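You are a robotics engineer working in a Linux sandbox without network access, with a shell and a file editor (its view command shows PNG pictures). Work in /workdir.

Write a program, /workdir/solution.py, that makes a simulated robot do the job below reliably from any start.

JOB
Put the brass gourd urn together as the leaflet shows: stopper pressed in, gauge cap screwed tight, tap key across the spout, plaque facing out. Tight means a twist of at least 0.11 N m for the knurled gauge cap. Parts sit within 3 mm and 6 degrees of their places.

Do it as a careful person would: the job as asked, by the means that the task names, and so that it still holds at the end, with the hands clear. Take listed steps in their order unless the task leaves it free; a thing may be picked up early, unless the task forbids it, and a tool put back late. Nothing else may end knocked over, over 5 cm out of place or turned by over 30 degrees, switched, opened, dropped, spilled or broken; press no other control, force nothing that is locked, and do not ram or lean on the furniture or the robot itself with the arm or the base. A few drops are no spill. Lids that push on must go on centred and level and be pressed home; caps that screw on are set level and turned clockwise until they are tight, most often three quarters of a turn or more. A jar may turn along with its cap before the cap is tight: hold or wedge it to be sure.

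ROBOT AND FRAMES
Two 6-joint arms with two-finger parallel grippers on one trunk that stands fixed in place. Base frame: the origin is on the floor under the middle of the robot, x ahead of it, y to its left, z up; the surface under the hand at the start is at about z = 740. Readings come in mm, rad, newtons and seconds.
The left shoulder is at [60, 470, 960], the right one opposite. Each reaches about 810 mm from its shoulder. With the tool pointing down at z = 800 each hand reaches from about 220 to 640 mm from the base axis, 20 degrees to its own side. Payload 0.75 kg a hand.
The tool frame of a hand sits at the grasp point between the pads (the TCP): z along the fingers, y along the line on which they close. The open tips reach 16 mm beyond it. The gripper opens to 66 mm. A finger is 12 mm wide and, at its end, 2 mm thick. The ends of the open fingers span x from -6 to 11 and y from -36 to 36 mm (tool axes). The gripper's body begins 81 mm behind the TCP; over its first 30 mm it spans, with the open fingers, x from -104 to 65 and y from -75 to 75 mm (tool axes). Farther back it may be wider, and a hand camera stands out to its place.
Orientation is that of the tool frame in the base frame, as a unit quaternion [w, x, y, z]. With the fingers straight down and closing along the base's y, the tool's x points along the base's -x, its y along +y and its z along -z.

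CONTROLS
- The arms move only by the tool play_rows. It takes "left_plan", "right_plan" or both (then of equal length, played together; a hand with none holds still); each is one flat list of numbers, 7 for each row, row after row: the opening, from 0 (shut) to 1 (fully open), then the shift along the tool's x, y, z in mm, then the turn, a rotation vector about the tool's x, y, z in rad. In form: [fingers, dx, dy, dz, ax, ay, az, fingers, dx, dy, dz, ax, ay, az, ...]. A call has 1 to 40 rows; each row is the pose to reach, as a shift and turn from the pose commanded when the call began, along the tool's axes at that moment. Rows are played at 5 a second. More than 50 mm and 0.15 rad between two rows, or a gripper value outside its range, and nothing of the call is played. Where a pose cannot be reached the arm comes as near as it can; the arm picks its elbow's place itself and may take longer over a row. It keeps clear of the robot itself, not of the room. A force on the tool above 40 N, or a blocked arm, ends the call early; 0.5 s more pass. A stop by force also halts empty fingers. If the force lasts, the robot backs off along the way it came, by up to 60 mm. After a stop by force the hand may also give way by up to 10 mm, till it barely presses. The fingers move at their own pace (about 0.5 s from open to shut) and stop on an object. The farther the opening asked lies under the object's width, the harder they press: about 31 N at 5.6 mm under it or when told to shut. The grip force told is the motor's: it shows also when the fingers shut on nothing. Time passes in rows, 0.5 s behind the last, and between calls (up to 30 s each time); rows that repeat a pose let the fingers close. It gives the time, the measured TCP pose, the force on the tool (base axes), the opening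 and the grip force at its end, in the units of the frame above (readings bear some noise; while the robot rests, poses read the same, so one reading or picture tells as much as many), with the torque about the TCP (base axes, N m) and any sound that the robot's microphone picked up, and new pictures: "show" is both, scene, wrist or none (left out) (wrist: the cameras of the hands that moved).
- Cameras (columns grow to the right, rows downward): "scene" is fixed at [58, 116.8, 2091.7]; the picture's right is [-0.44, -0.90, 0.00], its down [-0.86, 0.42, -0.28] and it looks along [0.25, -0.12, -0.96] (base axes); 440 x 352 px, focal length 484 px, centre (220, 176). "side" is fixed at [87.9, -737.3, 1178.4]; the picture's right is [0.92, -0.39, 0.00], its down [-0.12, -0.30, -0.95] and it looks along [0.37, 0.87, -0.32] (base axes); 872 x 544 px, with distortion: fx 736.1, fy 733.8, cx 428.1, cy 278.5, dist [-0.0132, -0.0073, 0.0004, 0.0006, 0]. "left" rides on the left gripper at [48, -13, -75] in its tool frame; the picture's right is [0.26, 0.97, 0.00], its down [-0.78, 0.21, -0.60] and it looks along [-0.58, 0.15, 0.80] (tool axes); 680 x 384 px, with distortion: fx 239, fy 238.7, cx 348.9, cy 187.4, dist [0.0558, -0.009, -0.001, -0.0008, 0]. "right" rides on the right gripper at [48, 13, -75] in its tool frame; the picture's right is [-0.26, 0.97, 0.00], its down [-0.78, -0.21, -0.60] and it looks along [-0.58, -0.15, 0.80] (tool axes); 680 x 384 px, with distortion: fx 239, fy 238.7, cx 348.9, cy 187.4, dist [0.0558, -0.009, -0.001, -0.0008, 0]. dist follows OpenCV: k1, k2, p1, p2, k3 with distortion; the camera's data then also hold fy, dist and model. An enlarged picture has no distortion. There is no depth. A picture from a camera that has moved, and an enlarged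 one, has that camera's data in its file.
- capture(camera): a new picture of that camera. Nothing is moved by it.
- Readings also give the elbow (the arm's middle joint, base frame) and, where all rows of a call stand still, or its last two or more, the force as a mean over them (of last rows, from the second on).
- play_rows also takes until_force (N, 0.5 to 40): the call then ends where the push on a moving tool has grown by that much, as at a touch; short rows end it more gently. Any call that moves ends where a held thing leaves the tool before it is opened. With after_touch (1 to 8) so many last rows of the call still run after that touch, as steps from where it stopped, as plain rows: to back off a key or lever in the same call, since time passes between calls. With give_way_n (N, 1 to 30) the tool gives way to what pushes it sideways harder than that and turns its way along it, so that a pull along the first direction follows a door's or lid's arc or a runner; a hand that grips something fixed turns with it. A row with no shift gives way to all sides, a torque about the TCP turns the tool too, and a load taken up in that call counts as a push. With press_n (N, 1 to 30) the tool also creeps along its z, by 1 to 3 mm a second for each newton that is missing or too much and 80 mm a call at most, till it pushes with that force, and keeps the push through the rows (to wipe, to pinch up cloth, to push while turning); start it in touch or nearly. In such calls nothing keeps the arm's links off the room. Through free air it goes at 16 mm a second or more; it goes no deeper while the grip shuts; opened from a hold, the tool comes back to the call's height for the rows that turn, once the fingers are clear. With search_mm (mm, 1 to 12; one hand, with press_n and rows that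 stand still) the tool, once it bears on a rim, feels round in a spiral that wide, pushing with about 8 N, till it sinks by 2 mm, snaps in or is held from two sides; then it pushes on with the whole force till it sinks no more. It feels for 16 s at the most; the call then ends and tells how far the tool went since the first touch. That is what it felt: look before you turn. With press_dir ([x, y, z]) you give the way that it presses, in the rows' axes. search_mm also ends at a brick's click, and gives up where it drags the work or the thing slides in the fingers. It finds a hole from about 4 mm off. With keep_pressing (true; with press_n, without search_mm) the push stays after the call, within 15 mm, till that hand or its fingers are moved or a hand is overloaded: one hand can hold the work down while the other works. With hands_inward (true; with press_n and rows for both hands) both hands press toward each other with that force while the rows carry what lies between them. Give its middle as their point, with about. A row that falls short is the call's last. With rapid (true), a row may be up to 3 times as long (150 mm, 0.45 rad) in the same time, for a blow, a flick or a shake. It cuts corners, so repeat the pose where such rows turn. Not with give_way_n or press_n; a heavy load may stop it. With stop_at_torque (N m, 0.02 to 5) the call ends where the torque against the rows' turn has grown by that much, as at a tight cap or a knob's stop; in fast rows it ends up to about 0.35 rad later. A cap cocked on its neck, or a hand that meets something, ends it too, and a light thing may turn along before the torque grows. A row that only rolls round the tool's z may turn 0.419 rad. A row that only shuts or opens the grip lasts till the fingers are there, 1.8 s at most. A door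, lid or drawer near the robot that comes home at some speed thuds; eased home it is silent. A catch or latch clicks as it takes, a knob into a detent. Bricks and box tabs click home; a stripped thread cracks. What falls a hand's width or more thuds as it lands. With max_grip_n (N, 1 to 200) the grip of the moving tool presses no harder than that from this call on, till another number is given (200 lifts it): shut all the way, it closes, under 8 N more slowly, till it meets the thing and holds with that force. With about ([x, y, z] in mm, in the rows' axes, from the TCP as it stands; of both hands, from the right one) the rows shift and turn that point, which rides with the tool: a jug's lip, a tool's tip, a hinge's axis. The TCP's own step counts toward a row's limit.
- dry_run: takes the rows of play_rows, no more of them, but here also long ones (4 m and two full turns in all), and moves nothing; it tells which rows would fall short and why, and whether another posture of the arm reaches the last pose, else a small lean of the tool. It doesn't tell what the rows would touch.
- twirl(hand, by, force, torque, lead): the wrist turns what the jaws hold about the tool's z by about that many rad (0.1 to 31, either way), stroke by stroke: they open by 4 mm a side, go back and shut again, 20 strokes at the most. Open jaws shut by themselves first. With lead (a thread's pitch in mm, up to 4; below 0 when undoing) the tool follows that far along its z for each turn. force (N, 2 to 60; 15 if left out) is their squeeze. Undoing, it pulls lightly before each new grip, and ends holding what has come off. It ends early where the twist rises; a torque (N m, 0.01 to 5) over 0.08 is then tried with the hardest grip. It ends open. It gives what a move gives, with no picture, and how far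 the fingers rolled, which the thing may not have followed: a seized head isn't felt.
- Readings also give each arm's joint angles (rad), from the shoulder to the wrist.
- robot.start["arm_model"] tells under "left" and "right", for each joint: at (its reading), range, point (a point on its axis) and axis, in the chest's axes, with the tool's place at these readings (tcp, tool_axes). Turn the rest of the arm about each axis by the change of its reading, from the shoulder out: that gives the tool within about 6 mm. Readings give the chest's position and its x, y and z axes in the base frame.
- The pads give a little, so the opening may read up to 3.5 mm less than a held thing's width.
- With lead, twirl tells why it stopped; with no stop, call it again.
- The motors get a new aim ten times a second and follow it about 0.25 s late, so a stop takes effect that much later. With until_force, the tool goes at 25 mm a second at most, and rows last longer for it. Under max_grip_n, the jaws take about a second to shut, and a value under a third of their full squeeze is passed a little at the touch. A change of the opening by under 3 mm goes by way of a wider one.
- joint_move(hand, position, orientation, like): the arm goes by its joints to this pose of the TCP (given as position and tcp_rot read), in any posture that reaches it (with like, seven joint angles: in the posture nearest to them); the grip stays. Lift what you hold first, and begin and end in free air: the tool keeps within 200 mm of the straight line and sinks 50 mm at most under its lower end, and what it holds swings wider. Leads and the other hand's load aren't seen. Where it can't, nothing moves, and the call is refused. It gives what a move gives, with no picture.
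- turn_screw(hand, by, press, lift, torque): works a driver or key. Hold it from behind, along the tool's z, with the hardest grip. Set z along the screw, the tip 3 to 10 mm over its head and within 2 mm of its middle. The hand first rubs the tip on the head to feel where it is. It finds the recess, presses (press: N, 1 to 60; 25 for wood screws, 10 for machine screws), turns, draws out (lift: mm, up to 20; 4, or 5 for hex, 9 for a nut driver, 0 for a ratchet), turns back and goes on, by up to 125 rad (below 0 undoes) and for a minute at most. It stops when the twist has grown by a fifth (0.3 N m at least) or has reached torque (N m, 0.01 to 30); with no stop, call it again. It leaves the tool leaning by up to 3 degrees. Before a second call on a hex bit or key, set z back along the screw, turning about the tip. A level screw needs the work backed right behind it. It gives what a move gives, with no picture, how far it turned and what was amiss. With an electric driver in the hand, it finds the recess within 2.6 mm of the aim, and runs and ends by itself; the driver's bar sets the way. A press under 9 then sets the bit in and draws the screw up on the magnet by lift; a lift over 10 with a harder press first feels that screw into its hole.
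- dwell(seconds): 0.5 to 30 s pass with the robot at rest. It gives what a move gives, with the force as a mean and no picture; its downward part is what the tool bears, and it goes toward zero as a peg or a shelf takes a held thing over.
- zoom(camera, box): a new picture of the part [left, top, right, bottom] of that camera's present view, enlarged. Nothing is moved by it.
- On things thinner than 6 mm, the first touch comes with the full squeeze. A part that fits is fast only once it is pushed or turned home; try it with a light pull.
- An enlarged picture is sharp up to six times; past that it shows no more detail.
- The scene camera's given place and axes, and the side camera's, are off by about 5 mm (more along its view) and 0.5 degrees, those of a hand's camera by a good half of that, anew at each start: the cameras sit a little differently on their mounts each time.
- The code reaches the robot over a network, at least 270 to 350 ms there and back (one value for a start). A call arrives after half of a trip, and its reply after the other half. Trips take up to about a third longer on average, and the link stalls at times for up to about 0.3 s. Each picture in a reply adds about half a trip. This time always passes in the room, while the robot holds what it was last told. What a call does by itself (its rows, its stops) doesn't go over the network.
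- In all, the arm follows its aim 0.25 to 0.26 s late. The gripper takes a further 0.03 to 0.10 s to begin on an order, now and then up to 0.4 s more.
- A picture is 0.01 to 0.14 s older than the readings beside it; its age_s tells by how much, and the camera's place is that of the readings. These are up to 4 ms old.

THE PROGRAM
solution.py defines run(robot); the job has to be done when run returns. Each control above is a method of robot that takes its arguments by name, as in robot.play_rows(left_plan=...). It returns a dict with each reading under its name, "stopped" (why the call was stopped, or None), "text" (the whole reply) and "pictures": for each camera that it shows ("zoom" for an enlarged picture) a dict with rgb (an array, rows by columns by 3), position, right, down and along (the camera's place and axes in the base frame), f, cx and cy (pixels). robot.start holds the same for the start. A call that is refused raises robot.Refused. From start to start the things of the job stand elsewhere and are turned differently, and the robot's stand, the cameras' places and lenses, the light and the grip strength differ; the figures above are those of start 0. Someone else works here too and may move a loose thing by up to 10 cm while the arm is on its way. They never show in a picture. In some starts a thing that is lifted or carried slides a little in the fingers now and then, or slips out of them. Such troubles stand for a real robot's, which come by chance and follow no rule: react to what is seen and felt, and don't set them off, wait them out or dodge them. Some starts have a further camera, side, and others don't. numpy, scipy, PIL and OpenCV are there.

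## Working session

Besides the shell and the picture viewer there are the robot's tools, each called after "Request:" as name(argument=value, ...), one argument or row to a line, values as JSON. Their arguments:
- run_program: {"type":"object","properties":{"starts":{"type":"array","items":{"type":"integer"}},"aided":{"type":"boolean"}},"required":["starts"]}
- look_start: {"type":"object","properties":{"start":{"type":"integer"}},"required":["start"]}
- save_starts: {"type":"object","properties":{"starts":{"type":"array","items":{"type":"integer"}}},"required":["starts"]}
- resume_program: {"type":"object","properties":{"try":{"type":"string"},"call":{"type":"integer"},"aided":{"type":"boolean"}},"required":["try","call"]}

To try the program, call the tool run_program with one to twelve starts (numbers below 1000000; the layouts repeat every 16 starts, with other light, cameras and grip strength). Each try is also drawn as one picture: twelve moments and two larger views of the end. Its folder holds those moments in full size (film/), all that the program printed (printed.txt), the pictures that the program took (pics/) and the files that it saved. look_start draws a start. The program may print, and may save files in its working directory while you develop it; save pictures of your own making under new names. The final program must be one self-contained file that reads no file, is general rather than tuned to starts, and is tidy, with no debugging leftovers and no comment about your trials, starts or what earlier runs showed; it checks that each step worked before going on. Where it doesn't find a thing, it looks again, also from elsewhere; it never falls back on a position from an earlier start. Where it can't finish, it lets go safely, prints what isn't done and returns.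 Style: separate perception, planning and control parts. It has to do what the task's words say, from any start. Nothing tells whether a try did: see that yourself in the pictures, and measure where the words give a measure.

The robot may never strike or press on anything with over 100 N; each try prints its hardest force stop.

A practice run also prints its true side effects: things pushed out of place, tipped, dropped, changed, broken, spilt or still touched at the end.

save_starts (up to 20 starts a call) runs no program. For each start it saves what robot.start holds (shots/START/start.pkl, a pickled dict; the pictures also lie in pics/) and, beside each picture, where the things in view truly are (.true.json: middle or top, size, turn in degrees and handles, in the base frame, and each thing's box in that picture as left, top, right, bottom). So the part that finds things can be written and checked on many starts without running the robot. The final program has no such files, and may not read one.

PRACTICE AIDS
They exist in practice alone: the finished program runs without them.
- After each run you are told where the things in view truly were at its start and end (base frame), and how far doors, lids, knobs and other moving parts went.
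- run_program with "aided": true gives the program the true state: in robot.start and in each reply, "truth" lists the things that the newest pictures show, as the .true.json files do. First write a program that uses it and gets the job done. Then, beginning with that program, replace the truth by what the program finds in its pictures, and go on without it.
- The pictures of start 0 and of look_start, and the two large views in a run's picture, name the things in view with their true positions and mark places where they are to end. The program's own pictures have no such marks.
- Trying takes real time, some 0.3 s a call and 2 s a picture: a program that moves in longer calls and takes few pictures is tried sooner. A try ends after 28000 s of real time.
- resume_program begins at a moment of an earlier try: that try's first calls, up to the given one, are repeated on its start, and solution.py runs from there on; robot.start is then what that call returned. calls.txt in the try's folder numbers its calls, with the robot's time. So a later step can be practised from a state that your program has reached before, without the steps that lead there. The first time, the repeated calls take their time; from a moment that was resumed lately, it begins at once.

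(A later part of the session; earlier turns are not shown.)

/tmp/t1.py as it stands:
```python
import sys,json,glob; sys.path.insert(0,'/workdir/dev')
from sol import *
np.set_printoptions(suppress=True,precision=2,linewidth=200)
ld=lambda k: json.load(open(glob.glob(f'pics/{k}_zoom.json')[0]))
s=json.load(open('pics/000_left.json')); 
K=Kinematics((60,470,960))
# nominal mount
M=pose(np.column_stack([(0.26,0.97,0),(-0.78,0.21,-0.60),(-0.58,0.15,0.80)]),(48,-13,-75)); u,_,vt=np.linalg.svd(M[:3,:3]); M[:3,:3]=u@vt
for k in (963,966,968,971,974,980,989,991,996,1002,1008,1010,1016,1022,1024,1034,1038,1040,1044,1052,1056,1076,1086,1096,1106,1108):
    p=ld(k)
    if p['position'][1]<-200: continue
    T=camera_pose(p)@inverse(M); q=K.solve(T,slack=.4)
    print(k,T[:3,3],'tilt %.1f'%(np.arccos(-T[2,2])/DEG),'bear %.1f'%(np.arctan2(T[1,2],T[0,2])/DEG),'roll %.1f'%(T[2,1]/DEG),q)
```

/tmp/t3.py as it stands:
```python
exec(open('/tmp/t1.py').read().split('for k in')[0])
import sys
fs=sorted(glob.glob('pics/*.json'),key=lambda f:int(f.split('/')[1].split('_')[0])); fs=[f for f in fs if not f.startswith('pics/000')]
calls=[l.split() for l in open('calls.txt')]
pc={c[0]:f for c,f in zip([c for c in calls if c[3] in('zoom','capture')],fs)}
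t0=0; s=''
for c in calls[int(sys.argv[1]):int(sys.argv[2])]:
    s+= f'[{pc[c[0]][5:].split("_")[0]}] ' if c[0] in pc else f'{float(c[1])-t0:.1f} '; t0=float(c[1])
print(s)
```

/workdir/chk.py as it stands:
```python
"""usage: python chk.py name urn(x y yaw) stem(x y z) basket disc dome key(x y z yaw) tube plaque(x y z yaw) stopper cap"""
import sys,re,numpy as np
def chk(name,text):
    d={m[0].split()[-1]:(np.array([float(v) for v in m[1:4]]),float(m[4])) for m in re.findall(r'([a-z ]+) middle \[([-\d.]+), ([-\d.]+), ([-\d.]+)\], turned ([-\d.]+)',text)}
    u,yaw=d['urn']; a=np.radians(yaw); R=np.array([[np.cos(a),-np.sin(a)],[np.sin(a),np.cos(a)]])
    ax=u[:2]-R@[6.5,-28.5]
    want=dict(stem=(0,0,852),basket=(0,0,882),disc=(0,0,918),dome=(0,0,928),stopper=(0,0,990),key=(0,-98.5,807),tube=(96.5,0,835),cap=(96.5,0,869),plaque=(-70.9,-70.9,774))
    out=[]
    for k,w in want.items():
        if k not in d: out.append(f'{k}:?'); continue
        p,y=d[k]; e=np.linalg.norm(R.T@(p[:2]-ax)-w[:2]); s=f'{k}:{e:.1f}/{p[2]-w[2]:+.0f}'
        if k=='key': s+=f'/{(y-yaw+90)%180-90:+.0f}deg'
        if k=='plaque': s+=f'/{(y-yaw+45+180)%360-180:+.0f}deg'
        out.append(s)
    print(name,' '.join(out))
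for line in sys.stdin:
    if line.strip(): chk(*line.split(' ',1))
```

View /tmp/m1.png

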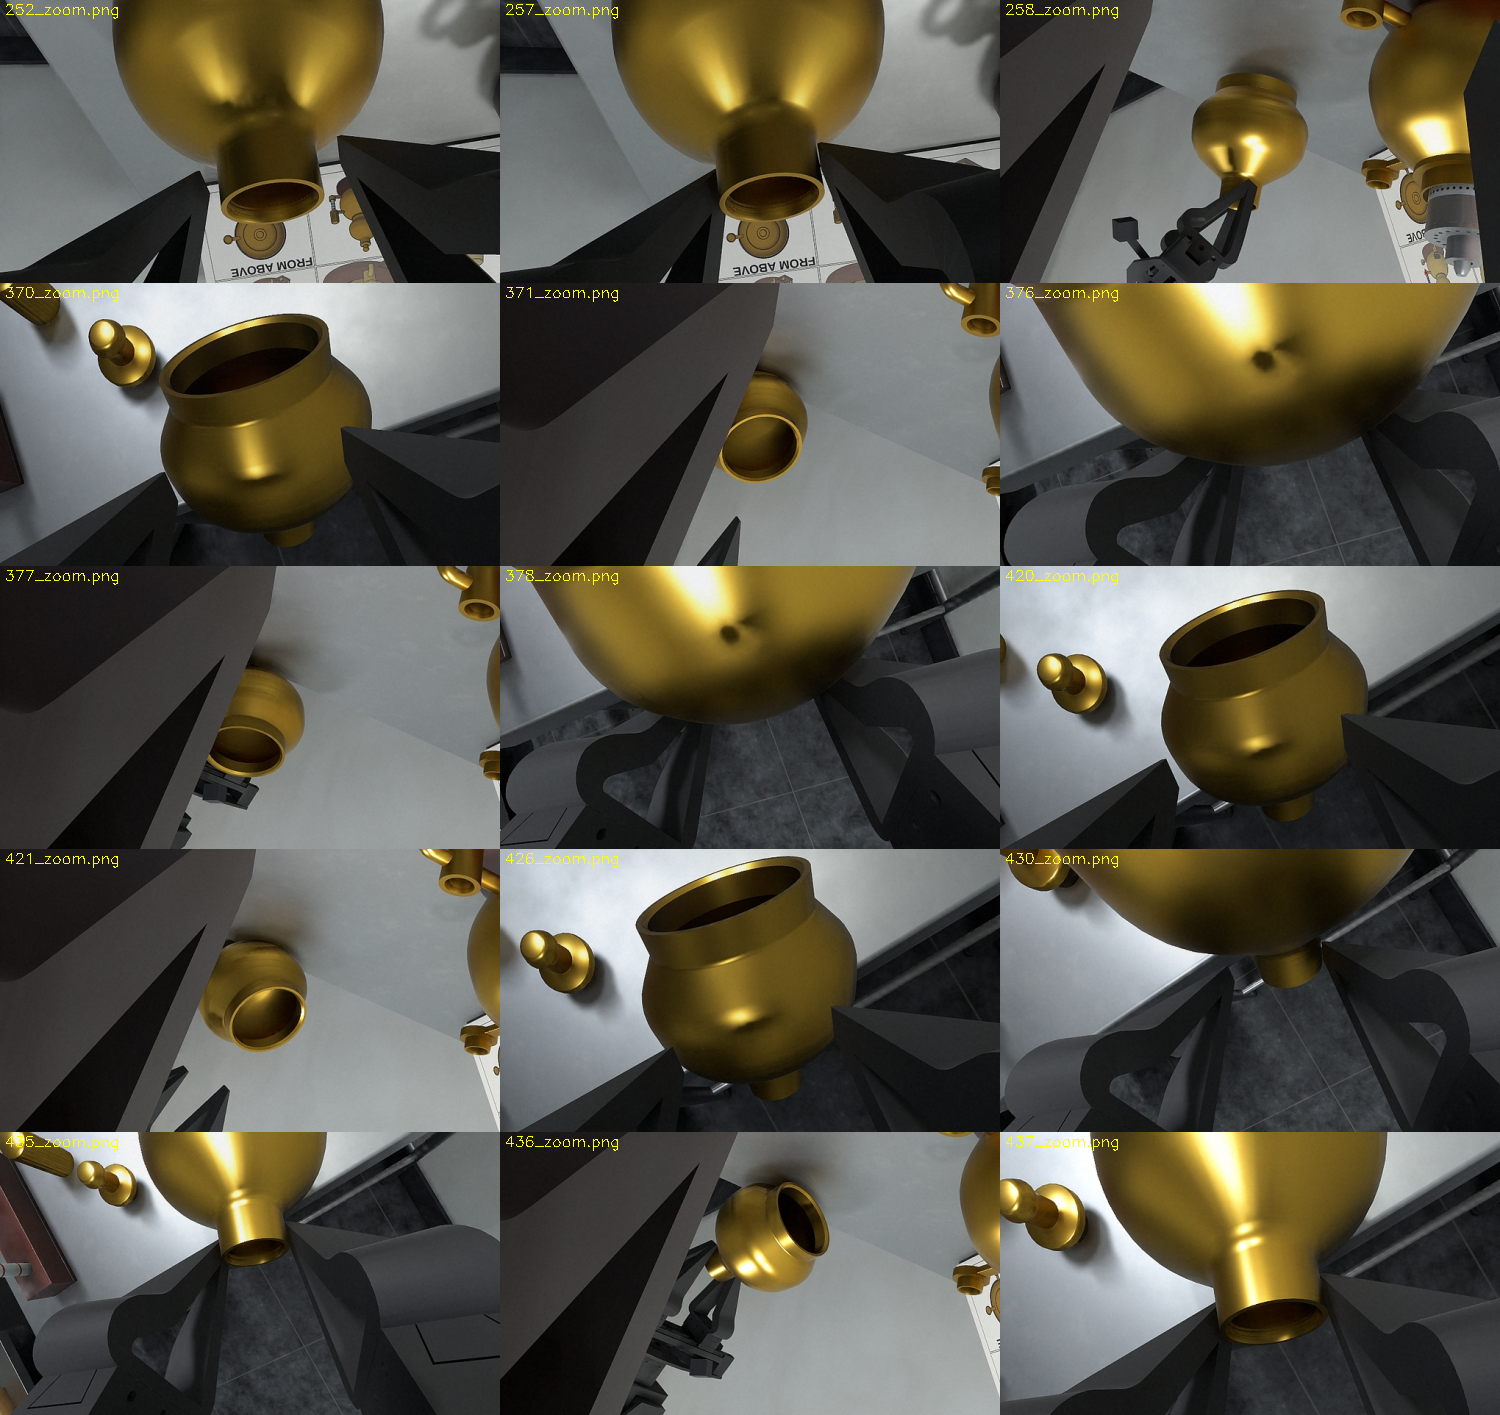

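Request:
run_program(
  starts=[336,337,338,339],
)

```text
start 336: the program ran to its end; ended at 1271 s after 723 calls; force stops 0; side effects: none; picture: runs/063_start336/film.png
truly, at the start (base frame, mm): brass gourd urn middle [478.0, 39.0, 814.0], turned 176.0 degrees; riser stem middle [555.0, 247.0, 822.0], turned 122.0 degrees; herb basket middle [420.0, 219.0, 767.0], turned 10.0 degrees; spreader disc middle [318.0, 227.0, 748.0], turned 139.0 degrees; brass dome middle [481.0, -155.0, 792.0], turned -34.0 degrees; tap key middle [284.0, -75.0, 767.0], turned -90.0 degrees; sight tube middle [284.0, -175.0, 789.0], turned 90.0 degrees; red tea plaque middle [284.0, 110.0, 766.0], turned -90.0 degrees; brass stopper middle [371.0, -169.0, 759.0], turned 67.0 degrees; knurled gauge cap middle [316.0, -16.0, 758.0], turned 158.0 degrees; yellow packet middle [324.0, 355.0, 749.0], turned -86.0 degrees; green packet middle [409.0, 355.0, 749.0], turned -90.0 degrees; blue packet middle [494.0, 355.0, 749.0], turned -94.0 degrees; gourd urn leaflet middle [731.0, 87.0, 873.0], turned -83.0 degrees; orange tin middle [579.0, 360.0, 749.0], turned -90.0 degrees; red gift box right front ear middle [339.0, 454.0, 741.0], turned to -0.0 degrees (shut 90.0, open 0.0)
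truly, at the end (base frame, mm): brass gourd urn middle [434.0, 97.0, 814.0], turned -153.0 degrees; riser stem middle [453.0, 73.0, 852.0], turned 50.0 degrees; herb basket middle [453.0, 73.0, 882.0], turned -83.0 degrees; spreader disc middle [453.0, 73.0, 918.0], turned 52.0 degrees; brass dome middle [452.0, 75.0, 928.0], turned 31.0 degrees; tap key middle [408.0, 162.0, 808.0], turned -153.0 degrees; sight tube middle [367.0, 31.0, 835.0], turned -101.0 degrees; red tea plaque middle [483.0, 169.0, 774.0], turned 162.0 degrees; brass stopper middle [452.0, 75.0, 990.0], turned 73.0 degrees; knurled gauge cap middle [367.0, 31.0, 869.0], turned 179.0 degrees; yellow packet middle [324.0, 355.0, 749.0], turned -86.0 degrees; red gift box right front ear middle [339.0, 454.0, 741.0], turned to -0.0 degrees (shut 90.0, open 0.0); green packet middle [409.0, 355.0, 749.0], turned -90.0 degrees; red gift box inner wall middle [285.0, 580.0, 741.0], turned to -0.0 degrees (shut 90.0, open 0.0); red gift box right side middle [434.0, 454.0, 741.0], turned to 0.0 degrees (shut 90.0, open 0.0); red gift box wall top middle [313.0, 580.0, 741.0], turned to -0.0 degrees (shut 90.0, open 0.0)
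truly, parts that move: red gift box right front ear turns from 90 (shut) to 0 (open) degrees: -0 at the start, -0 to -0 on the way, -0 at the end; red gift box inner wall turns from 90 (shut) to 0 (open) degrees: -0 at the start, -0 to -0 on the way, -0 at the end; red gift box right side turns from 90 (shut) to 0 (open) degrees: 0 at the start, 0 to 0 on the way, 0 at the end; red gift box wall top turns from 90 (shut) to 0 (open) degrees: -0 at the start, -0 to -0 on the way, -0 at the end; red gift box right back ear turns from 90 (shut) to 0 (open) degrees: 0 at the start, 0 to 0 on the way, 0 at the end; red gift box right lid wing turns from 90 (shut) to 0 (open) degrees: 0 at the start, 0 to 0 on the way, 0 at the end
The urn is put together.

start 337: the program ran to its end; ended at 1491 s after 882 calls; force stops 0; side effects: none; picture: runs/063_start337/film.png
truly, at the start (base frame, mm): brass gourd urn middle [519.0, 11.0, 814.0], turned 0.0 degrees; riser stem middle [394.0, 199.0, 822.0], turned 70.0 degrees; herb basket middle [593.0, 170.0, 767.0], turned -38.0 degrees; spreader disc middle [308.0, 134.0, 748.0], turned -61.0 degrees; brass dome middle [544.0, -189.0, 792.0], turned 31.0 degrees; tap key middle [334.0, -125.0, 767.0], turned -90.0 degrees; sight tube middle [334.0, -225.0, 789.0], turned 90.0 degrees; red tea plaque middle [334.0, 60.0, 766.0], turned -90.0 degrees; brass stopper middle [375.0, -31.0, 759.0], turned -172.0 degrees; knurled gauge cap middle [437.0, -207.0, 758.0], turned 135.0 degrees; yellow packet middle [374.0, 305.0, 749.0], turned -86.0 degrees; green packet middle [459.0, 305.0, 749.0], turned -90.0 degrees
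truly, at the end (base frame, mm): brass gourd urn middle [451.0, -15.0, 814.0], turned -54.0 degrees; riser stem middle [471.0, 7.0, 852.0], turned -43.0 degrees; herb basket middle [471.0, 6.0, 882.0], turned -70.0 degrees; spreader disc middle [471.0, 6.0, 918.0], turned -168.0 degrees; brass dome middle [470.0, 7.0, 928.0], turned 26.0 degrees; tap key middle [391.0, -51.0, 807.0], turned -51.0 degrees; sight tube middle [528.0, -70.0, 835.0], turned -154.0 degrees; red tea plaque middle [372.0, 21.0, 774.0], turned -99.0 degrees; brass stopper middle [470.0, 7.0, 990.0], turned 74.0 degrees; knurled gauge cap middle [527.0, -70.0, 869.0], turned 119.0 degrees; red gift box right front ear middle [389.0, 404.0, 741.0], turned to -0.0 degrees (shut 90.0, open 0.0); red gift box inner wall middle [335.0, 530.0, 741.0], turned to -0.0 degrees (shut 90.0, open 0.0); red gift box wall top middle [363.0, 530.0, 741.0], turned to -0.0 degrees (shut 90.0, open 0.0); yellow packet middle [374.0, 305.0, 749.0], turned -86.0 degrees; red gift box front wall middle [391.0, 530.0, 741.0], turned to -0.0 degrees (shut 90.0, open 0.0); red gift box right side middle [484.0, 404.0, 741.0], turned to 0.0 degrees (shut 90.0, open 0.0)
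truly, parts that move: red gift box right front ear turns from 90 (shut) to 0 (open) degrees: -0 at the start, -0 to -0 on the way, -0 at the end; red gift box inner wall turns from 90 (shut) to 0 (open) degrees: -0 at the start, -0 to -0 on the way, -0 at the end; red gift box wall top turns from 90 (shut) to 0 (open) degrees: -0 at the start, -0 to -0 on the way, -0 at the end; red gift box front wall turns from 90 (shut) to 0 (open) degrees: -0 at the start, -0 to -0 on the way, -0 at the end; red gift box right side turns from 90 (shut) to 0 (open) degrees: 0 at the start, 0 to 0 on the way, 0 at the end; red gift box right back ear turns from 90 (shut) to 0 (open) degrees: 0 at the start, 0 to 0 on the way, 0 at the end; red gift box right lid wing turns from 90 (shut) to 0 (open) degrees: 0 at the start, 0 to 0 on the way, 0 at the end
Setback: the right hand is held up
Setback: the fingers do not get round the cap
The urn is put together.

start 338: the program ran to its end; ended at 1113 s after 653 calls; force stops 0; side effects: none; picture: runs/063_start338/film.png
truly, at the start (base frame, mm): brass gourd urn middle [469.0, 20.0, 814.0], turned -63.0 degrees; riser stem middle [564.0, 232.0, 822.0], turned 3.0 degrees; herb basket middle [462.0, 226.0, 767.0], turned 177.0 degrees; spreader disc middle [351.0, 220.0, 748.0], turned 112.0 degrees; brass dome middle [446.0, -210.0, 792.0], turned 112.0 degrees; tap key middle [284.0, -125.0, 767.0], turned -90.0 degrees; sight tube middle [284.0, -225.0, 789.0], turned 90.0 degrees; red tea plaque middle [284.0, 60.0, 766.0], turned -90.0 degrees; brass stopper middle [277.0, -14.0, 759.0], turned -156.0 degrees; knurled gauge cap middle [350.0, -164.0, 758.0], turned -78.0 degrees; yellow packet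 middle [324.0, 305.0, 749.0], turned -86.0 degrees; green packet middle [409.0, 305.0, 749.0], turned -90.0 degrees; blue packet middle [494.0, 305.0, 749.0], turned -94.0 degrees
truly, at the end (base frame, mm): brass gourd urn middle [464.0, 9.0, 814.0], turned -72.0 degrees; riser stem middle [489.0, 23.0, 852.0], turned -29.0 degrees; herb basket middle [490.0, 23.0, 882.0], turned 105.0 degrees; spreader disc middle [489.0, 23.0, 918.0], turned 11.0 degrees; brass dome middle [489.0, 23.0, 928.0], turned 151.0 degrees; tap key middle [396.0, -7.0, 807.0], turned -70.0 degrees; sight tube middle [519.0, -67.0, 835.0], turned -141.0 degrees; red tea plaque middle [401.0, 69.0, 774.0], turned -118.0 degrees; brass stopper middle [489.0, 23.0, 990.0], turned 139.0 degrees; knurled gauge cap middle [518.0, -68.0, 869.0], turned -131.0 degrees; red gift box right front ear middle [339.0, 404.0, 741.0], turned to -0.0 degrees (shut 90.0, open 0.0); red gift box inner wall middle [285.0, 530.0, 741.0], turned to -0.0 degrees (shut 90.0, open 0.0); red gift box wall top middle [313.0, 530.0, 741.0], turned to -0.0 degrees (shut 90.0, open 0.0); yellow packet middle [324.0, 305.0, 749.0], turned -86.0 degrees; red gift box front wall middle [341.0, 530.0, 741.0], turned to -0.0 degrees (shut 90.0, open 0.0); red gift box right side middle [434.0, 404.0, 741.0], turned to 0.0 degrees (shut 90.0, open 0.0)
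truly, parts that move: red gift box right front ear turns from 90 (shut) to 0 (open) degrees: -0 at the start, -0 to -0 on the way, -0 at the end; red gift box inner wall turns from 90 (shut) to 0 (open) degrees: -0 at the start, -0 to -0 on the way, -0 at the end; red gift box wall top turns from 90 (shut) to 0 (open) degrees: -0 at the start, -0 to -0 on the way, -0 at the end; red gift box front wall turns from 90 (shut) to 0 (open) degrees: -0 at the start, -0 to -0 on the way, -0 at the end; red gift box right side turns from 90 (shut) to 0 (open) degrees: 0 at the start, 0 to 0 on the way, 0 at the end; red gift box right back ear turns from 90 (shut) to 0 (open) degrees: 0 at the start, 0 to 0 on the way, 0 at the end; red gift box right lid wing turns from 90 (shut) to 0 (open) degrees: 0 at the start, 0 to 0 on the way, 0 at the end
The urn is put together.

start 339: the program ran to its end; ended at 1163 s after 660 calls; force stops 0; side effects: none; picture: runs/063_start339/film.png
truly, at the start (base frame, mm): brass gourd urn middle [430.0, -72.0, 814.0], turned -93.0 degrees; riser stem middle [584.0, -139.0, 822.0], turned 1.0 degrees; herb basket middle [462.0, 102.0, 767.0], turned -178.0 degrees; spreader disc middle [349.0, 115.0, 748.0], turned -101.0 degrees; brass dome middle [544.0, -258.0, 792.0], turned 94.0 degrees; tap key middle [284.0, -175.0, 767.0], turned -90.0 degrees; sight tube middle [284.0, -275.0, 789.0], turned 90.0 degrees; red tea plaque middle [284.0, 10.0, 766.0], turned -90.0 degrees; brass stopper middle [433.0, -220.0, 759.0], turned -111.0 degrees; knurled gauge cap middle [270.0, -101.0, 758.0], turned -78.0 degrees; yellow packet middle [324.0, 255.0, 749.0], turned -86.0 degrees; green packet middle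 [409.0, 255.0, 749.0], turned -90.0 degrees; blue packet middle [494.0, 255.0, 749.0], turned -94.0 degrees; red gift box right front ear middle [339.0, 354.0, 741.0], turned to -0.0 degrees (shut 90.0, open 0.0)
truly, at the end (base frame, mm): brass gourd urn middle [431.0, -73.0, 814.0], turned -93.0 degrees; riser stem middle [459.0, -69.0, 852.0], turned -2.0 degrees; herb basket middle [460.0, -69.0, 882.0], turned 138.0 degrees; spreader disc middle [459.0, -70.0, 918.0], turned -65.0 degrees; brass dome middle [460.0, -68.0, 928.0], turned 61.0 degrees; tap key middle [362.0, -62.0, 807.0], turned -93.0 degrees; sight tube middle [455.0, -164.0, 835.0], turned -42.0 degrees; red tea plaque middle [392.0, 5.0, 774.0], turned -138.0 degrees; brass stopper middle [460.0, -68.0, 990.0], turned 166.0 degrees; knurled gauge cap middle [454.0, -164.0, 869.0], turned -43.0 degrees; red gift box inner wall middle [285.0, 480.0, 741.0], turned to -0.0 degrees (shut 90.0, open 0.0); red gift box wall top middle [313.0, 480.0, 741.0], turned to -0.0 degrees (shut 90.0, open 0.0); red gift box front wall middle [341.0, 480.0, 741.0], turned to -0.0 degrees (shut 90.0, open 0.0); red gift box right front ear middle [339.0, 354.0, 741.0], turned to -0.0 degrees (shut 90.0, open 0.0); red gift box middle [434.0, 480.0, 741.0], turned -90.0 degrees; red gift box right side middle [434.0, 354.0, 741.0], turned to 0.0 degrees (shut 90.0, open 0.0)
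truly, parts that move: red gift box right front ear turns from 90 (shut) to 0 (open) degrees: -0 at the start, -0 to -0 on the way, -0 at the end; red gift box inner wall turns from 90 (shut) to 0 (open) degrees: -0 at the start, -0 to -0 on the way, -0 at the end; red gift box wall top turns from 90 (shut) to 0 (open) degrees: -0 at the start, -0 to -0 on the way, -0 at the end; red gift box front wall turns from 90 (shut) to 0 (open) degrees: -0 at the start, -0 to -0 on the way, -0 at the end; red gift box right side turns from 90 (shut) to 0 (open) degrees: 0 at the start, 0 to 0 on the way, 0 at the end; red gift box right back ear turns from 90 (shut) to 0 (open) degrees: 0 at the start, 0 to 0 on the way, 0 at the end
The urn is put together.
```

```bash
cd /workdir; python chk.py <<'E'
336 brass gourd urn middle [434.0, 97.0, 814.0], turned -153.0 degrees; riser stem middle [453.0, 73.0, 852.0], turned 50.0 degrees; herb basket middle [453.0, 73.0, 882.0], turned -83.0 degrees; spreader disc middle [453.0, 73.0, 918.0], turned 52.0 degrees; brass dome middle [452.0, 75.0, 928.0], turned 31.0 degrees; tap key middle [408.0, 162.0, 808.0], turned -153.0 degrees; sight tube middle [367.0, 31.0, 835.0], turned -101.0 degrees; red tea plaque middle [483.0, 169.0, 774.0], turned 162.0 degrees; brass stopper middle [452.0, 75.0, 990.0], turned 73.0 degrees; knurled gauge cap middle [367.0, 31.0, 869.0], turned 179.0 degrees
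337 brass gourd urn middle [451.0, -15.0, 814.0], turned -54.0 degrees; riser stem middle [471.0, 7.0, 852.0], turned -43.0 degrees; herb basket middle [471.0, 6.0, 882.0], turned -70.0 degrees; spreader disc middle [471.0, 6.0, 918.0], turned -168.0 degrees; brass dome middle [470.0, 7.0, 928.0], turned 26.0 degrees; tap key middle [391.0, -51.0, 807.0], turned -51.0 degrees; sight tube middle [528.0, -70.0, 835.0], turned -154.0 degrees; red tea plaque middle [372.0, 21.0, 774.0], turned -99.0 degrees; brass stopper middle [470.0, 7.0, 990.0], turned 74.0 degrees; knurled gauge cap middle [527.0, -70.0, 869.0], turned 119.0 degrees
338 brass gourd urn middle [464.0, 9.0, 814.0], turned -72.0 degrees; riser stem middle [489.0, 23.0, 852.0], turned -29.0 degrees; herb basket middle [490.0, 23.0, 882.0], turned 105.0 degrees; spreader disc middle [489.0, 23.0, 918.0], turned 11.0 degrees; brass dome middle [489.0, 23.0, 928.0], turned 151.0 degrees; tap key middle [396.0, -7.0, 807.0], turned -70.0 degrees; sight tube middle [519.0, -67.0, 835.0], turned -141.0 degrees; red tea plaque middle [401.0, 69.0, 774.0], turned -118.0 degrees; brass stopper middle [489.0, 23.0, 990.0], turned 139.0 degrees; knurled gauge cap middle [518.0, -68.0, 869.0], turned -131.0 degrees
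339 brass gourd urn middle [431.0, -73.0, 814.0], turned -93.0 degrees; riser stem middle [459.0, -69.0, 852.0], turned -2.0 degrees; herb basket middle [460.0, -69.0, 882.0], turned 138.0 degrees; spreader disc middle [459.0, -70.0, 918.0], turned -65.0 degrees; brass dome middle [460.0, -68.0, 928.0], turned 61.0 degrees; tap key middle [362.0, -62.0, 807.0], turned -93.0 degrees; sight tube middle [455.0, -164.0, 835.0], turned -42.0 degrees; red tea plaque middle [392.0, 5.0, 774.0], turned -138.0 degrees; brass stopper middle [460.0, -68.0, 990.0], turned 166.0 degrees; knurled gauge cap middle [454.0, -164.0, 869.0], turned -43.0 degrees
E
cp solution.py /tmp/final_063.py; md5sum solution.py runs/06[123]_*/solution.py | awk '{print $1}' | sort | uniq -c
cd runs/063_start337; grep -n dwell calls.txt | head -60 | tr '\n' ';'
```

```text
336 stem:1.6/+0 basket:1.6/+0 disc:1.6/+0 dome:0.9/+0 stopper:0.9/+0 key:0.3/+1/+0deg tube:0.4/+0 cap:0.4/+0 plaque:1.2/+0/+0deg
337 stem:0.8/+0 basket:1.3/+0 disc:1.3/+0 dome:0.2/+0 stopper:0.2/+0 key:0.5/+0/+3deg tube:1.5/+0 cap:1.1/+0 plaque:1.9/+0/+0deg
338 stem:1.0/+0 basket:1.3/+0 disc:1.0/+0 dome:1.0/+0 stopper:1.0/+0 key:0.8/+0/+2deg tube:0.8/+0 cap:0.9/+0 plaque:1.3/+0/-1deg
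339 stem:1.3/+0 basket:1.0/+0 disc:2.2/+0 dome:0.2/+0 stopper:0.2/+0 key:1.0/+0/+0deg tube:0.4/+0 cap:0.8/+0 plaque:1.7/+0/+0deg
     13 4e741b085bfd228d899515156e17222f
553:553 867.2 s dwell;554:554 868.8 s dwell;732:732 1232.7 s dwell;733:733 1234.2 s dwell;
```

View /workdir/runs/063_start337/film.png

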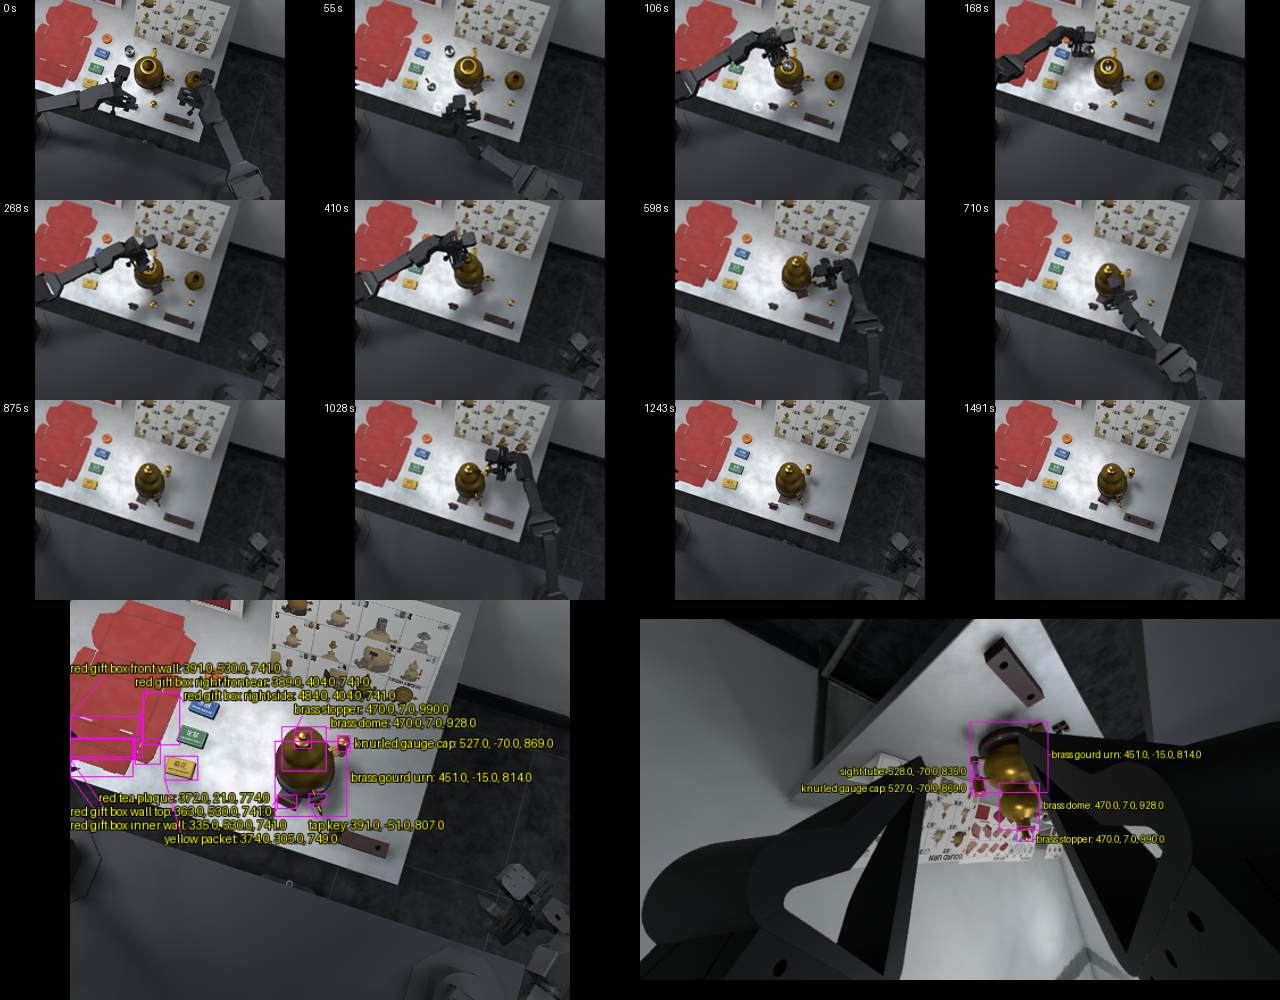

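```bash
cd /workdir; grep -n -i "truth\|open(\|pickle\|imwrite\|imread\|np.load\|np.save\|TODO\|debug\|trial\|start [0-9]\|run [0-9]" solution.py; grep -n "^import\|^from\|print(" solution.py; python -m pyflakes solution.py 2>&1 | head; cd runs/061_start329; grep -n dwell calls.txt | tr '\n' ';'; echo; n=$(grep dwell calls.txt | head -1 | cut -d' ' -f1); python /tmp/t3.py $((n-14)) $((n+6)); n2=$(grep dwell calls.txt | sed -n 3p | cut -d' ' -f1); python /tmp/t3.py $((n2-10)) $((n2+6))
```

```text
2:import copy
3:import heapq
4:import itertools
5:from dataclasses import dataclass, replace
6:from functools import cached_property, lru_cache, partial
8:import cv2
9:import numpy as np
10:from scipy.spatial import ConvexHull, cKDTree
2857:                print(f"The {name} is out of place.")
2915:                print("Setback:", trouble)
2918:                print("Giving up:", reason)
2922:        print("Not done: " + ", ".join(left) if left else "The urn is put together.")
python3.13: No module named pyflakes
103:103 155.7 s dwell;105:105 159.0 s dwell;192:192 278.6 s dwell;193:193 280.1 s dwell;
[110] [111] 2.1 3.5 [114] [115] 1.9 [118] 2.3 [120] 1.4 1.7 2.5 1.5 1.8 1.5 5.6 1.1 [131] [132] 
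262.9 2.1 [215] [217] 2.1 7.5 [220] [221] [222] 1.6 1.5 7.3 1.1 [228] [229] [230] 
```

View /workdir/runs/061_start329/film.png

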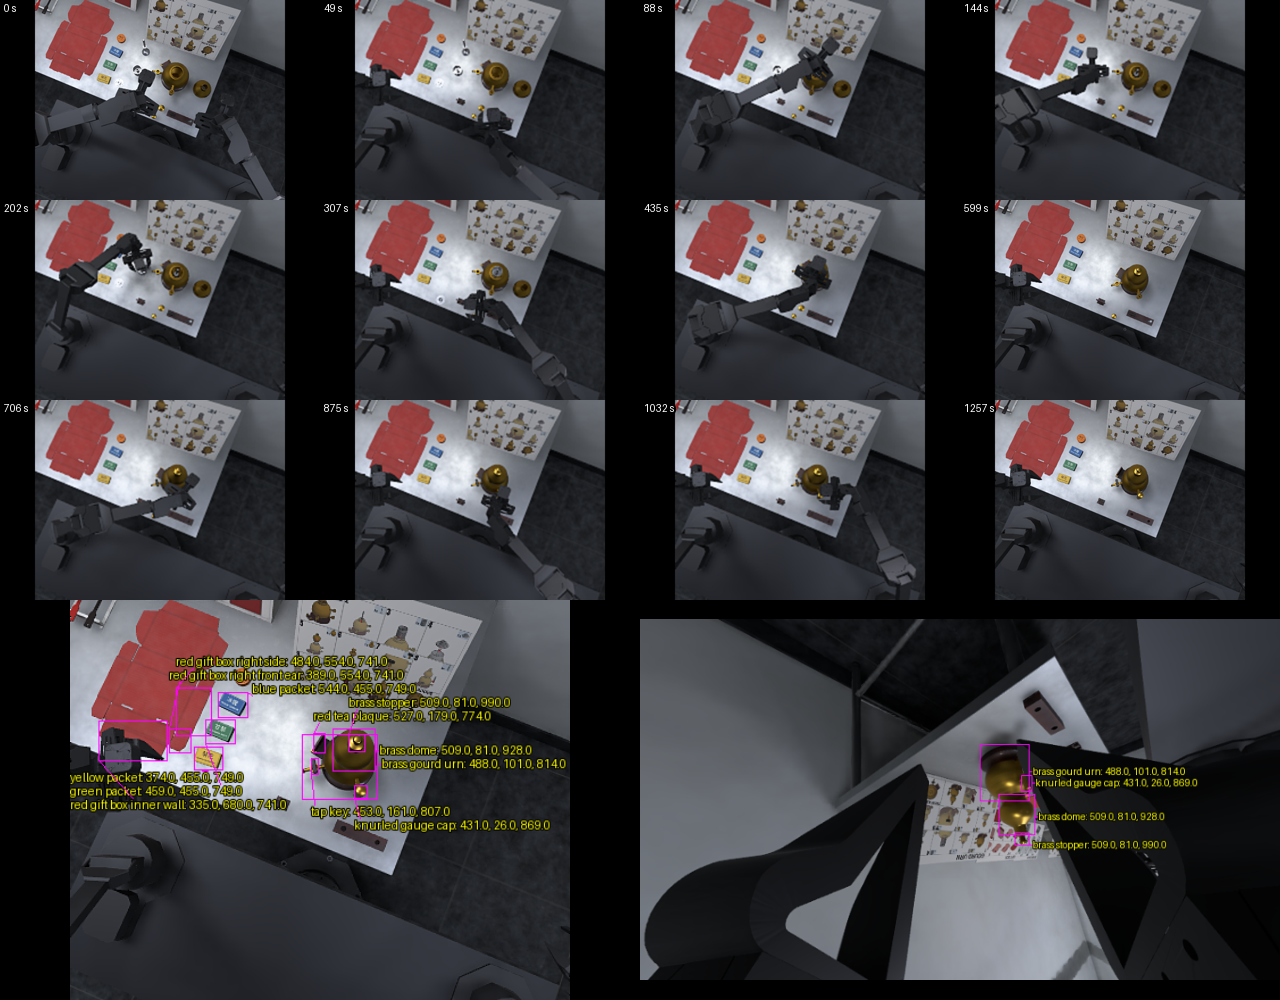

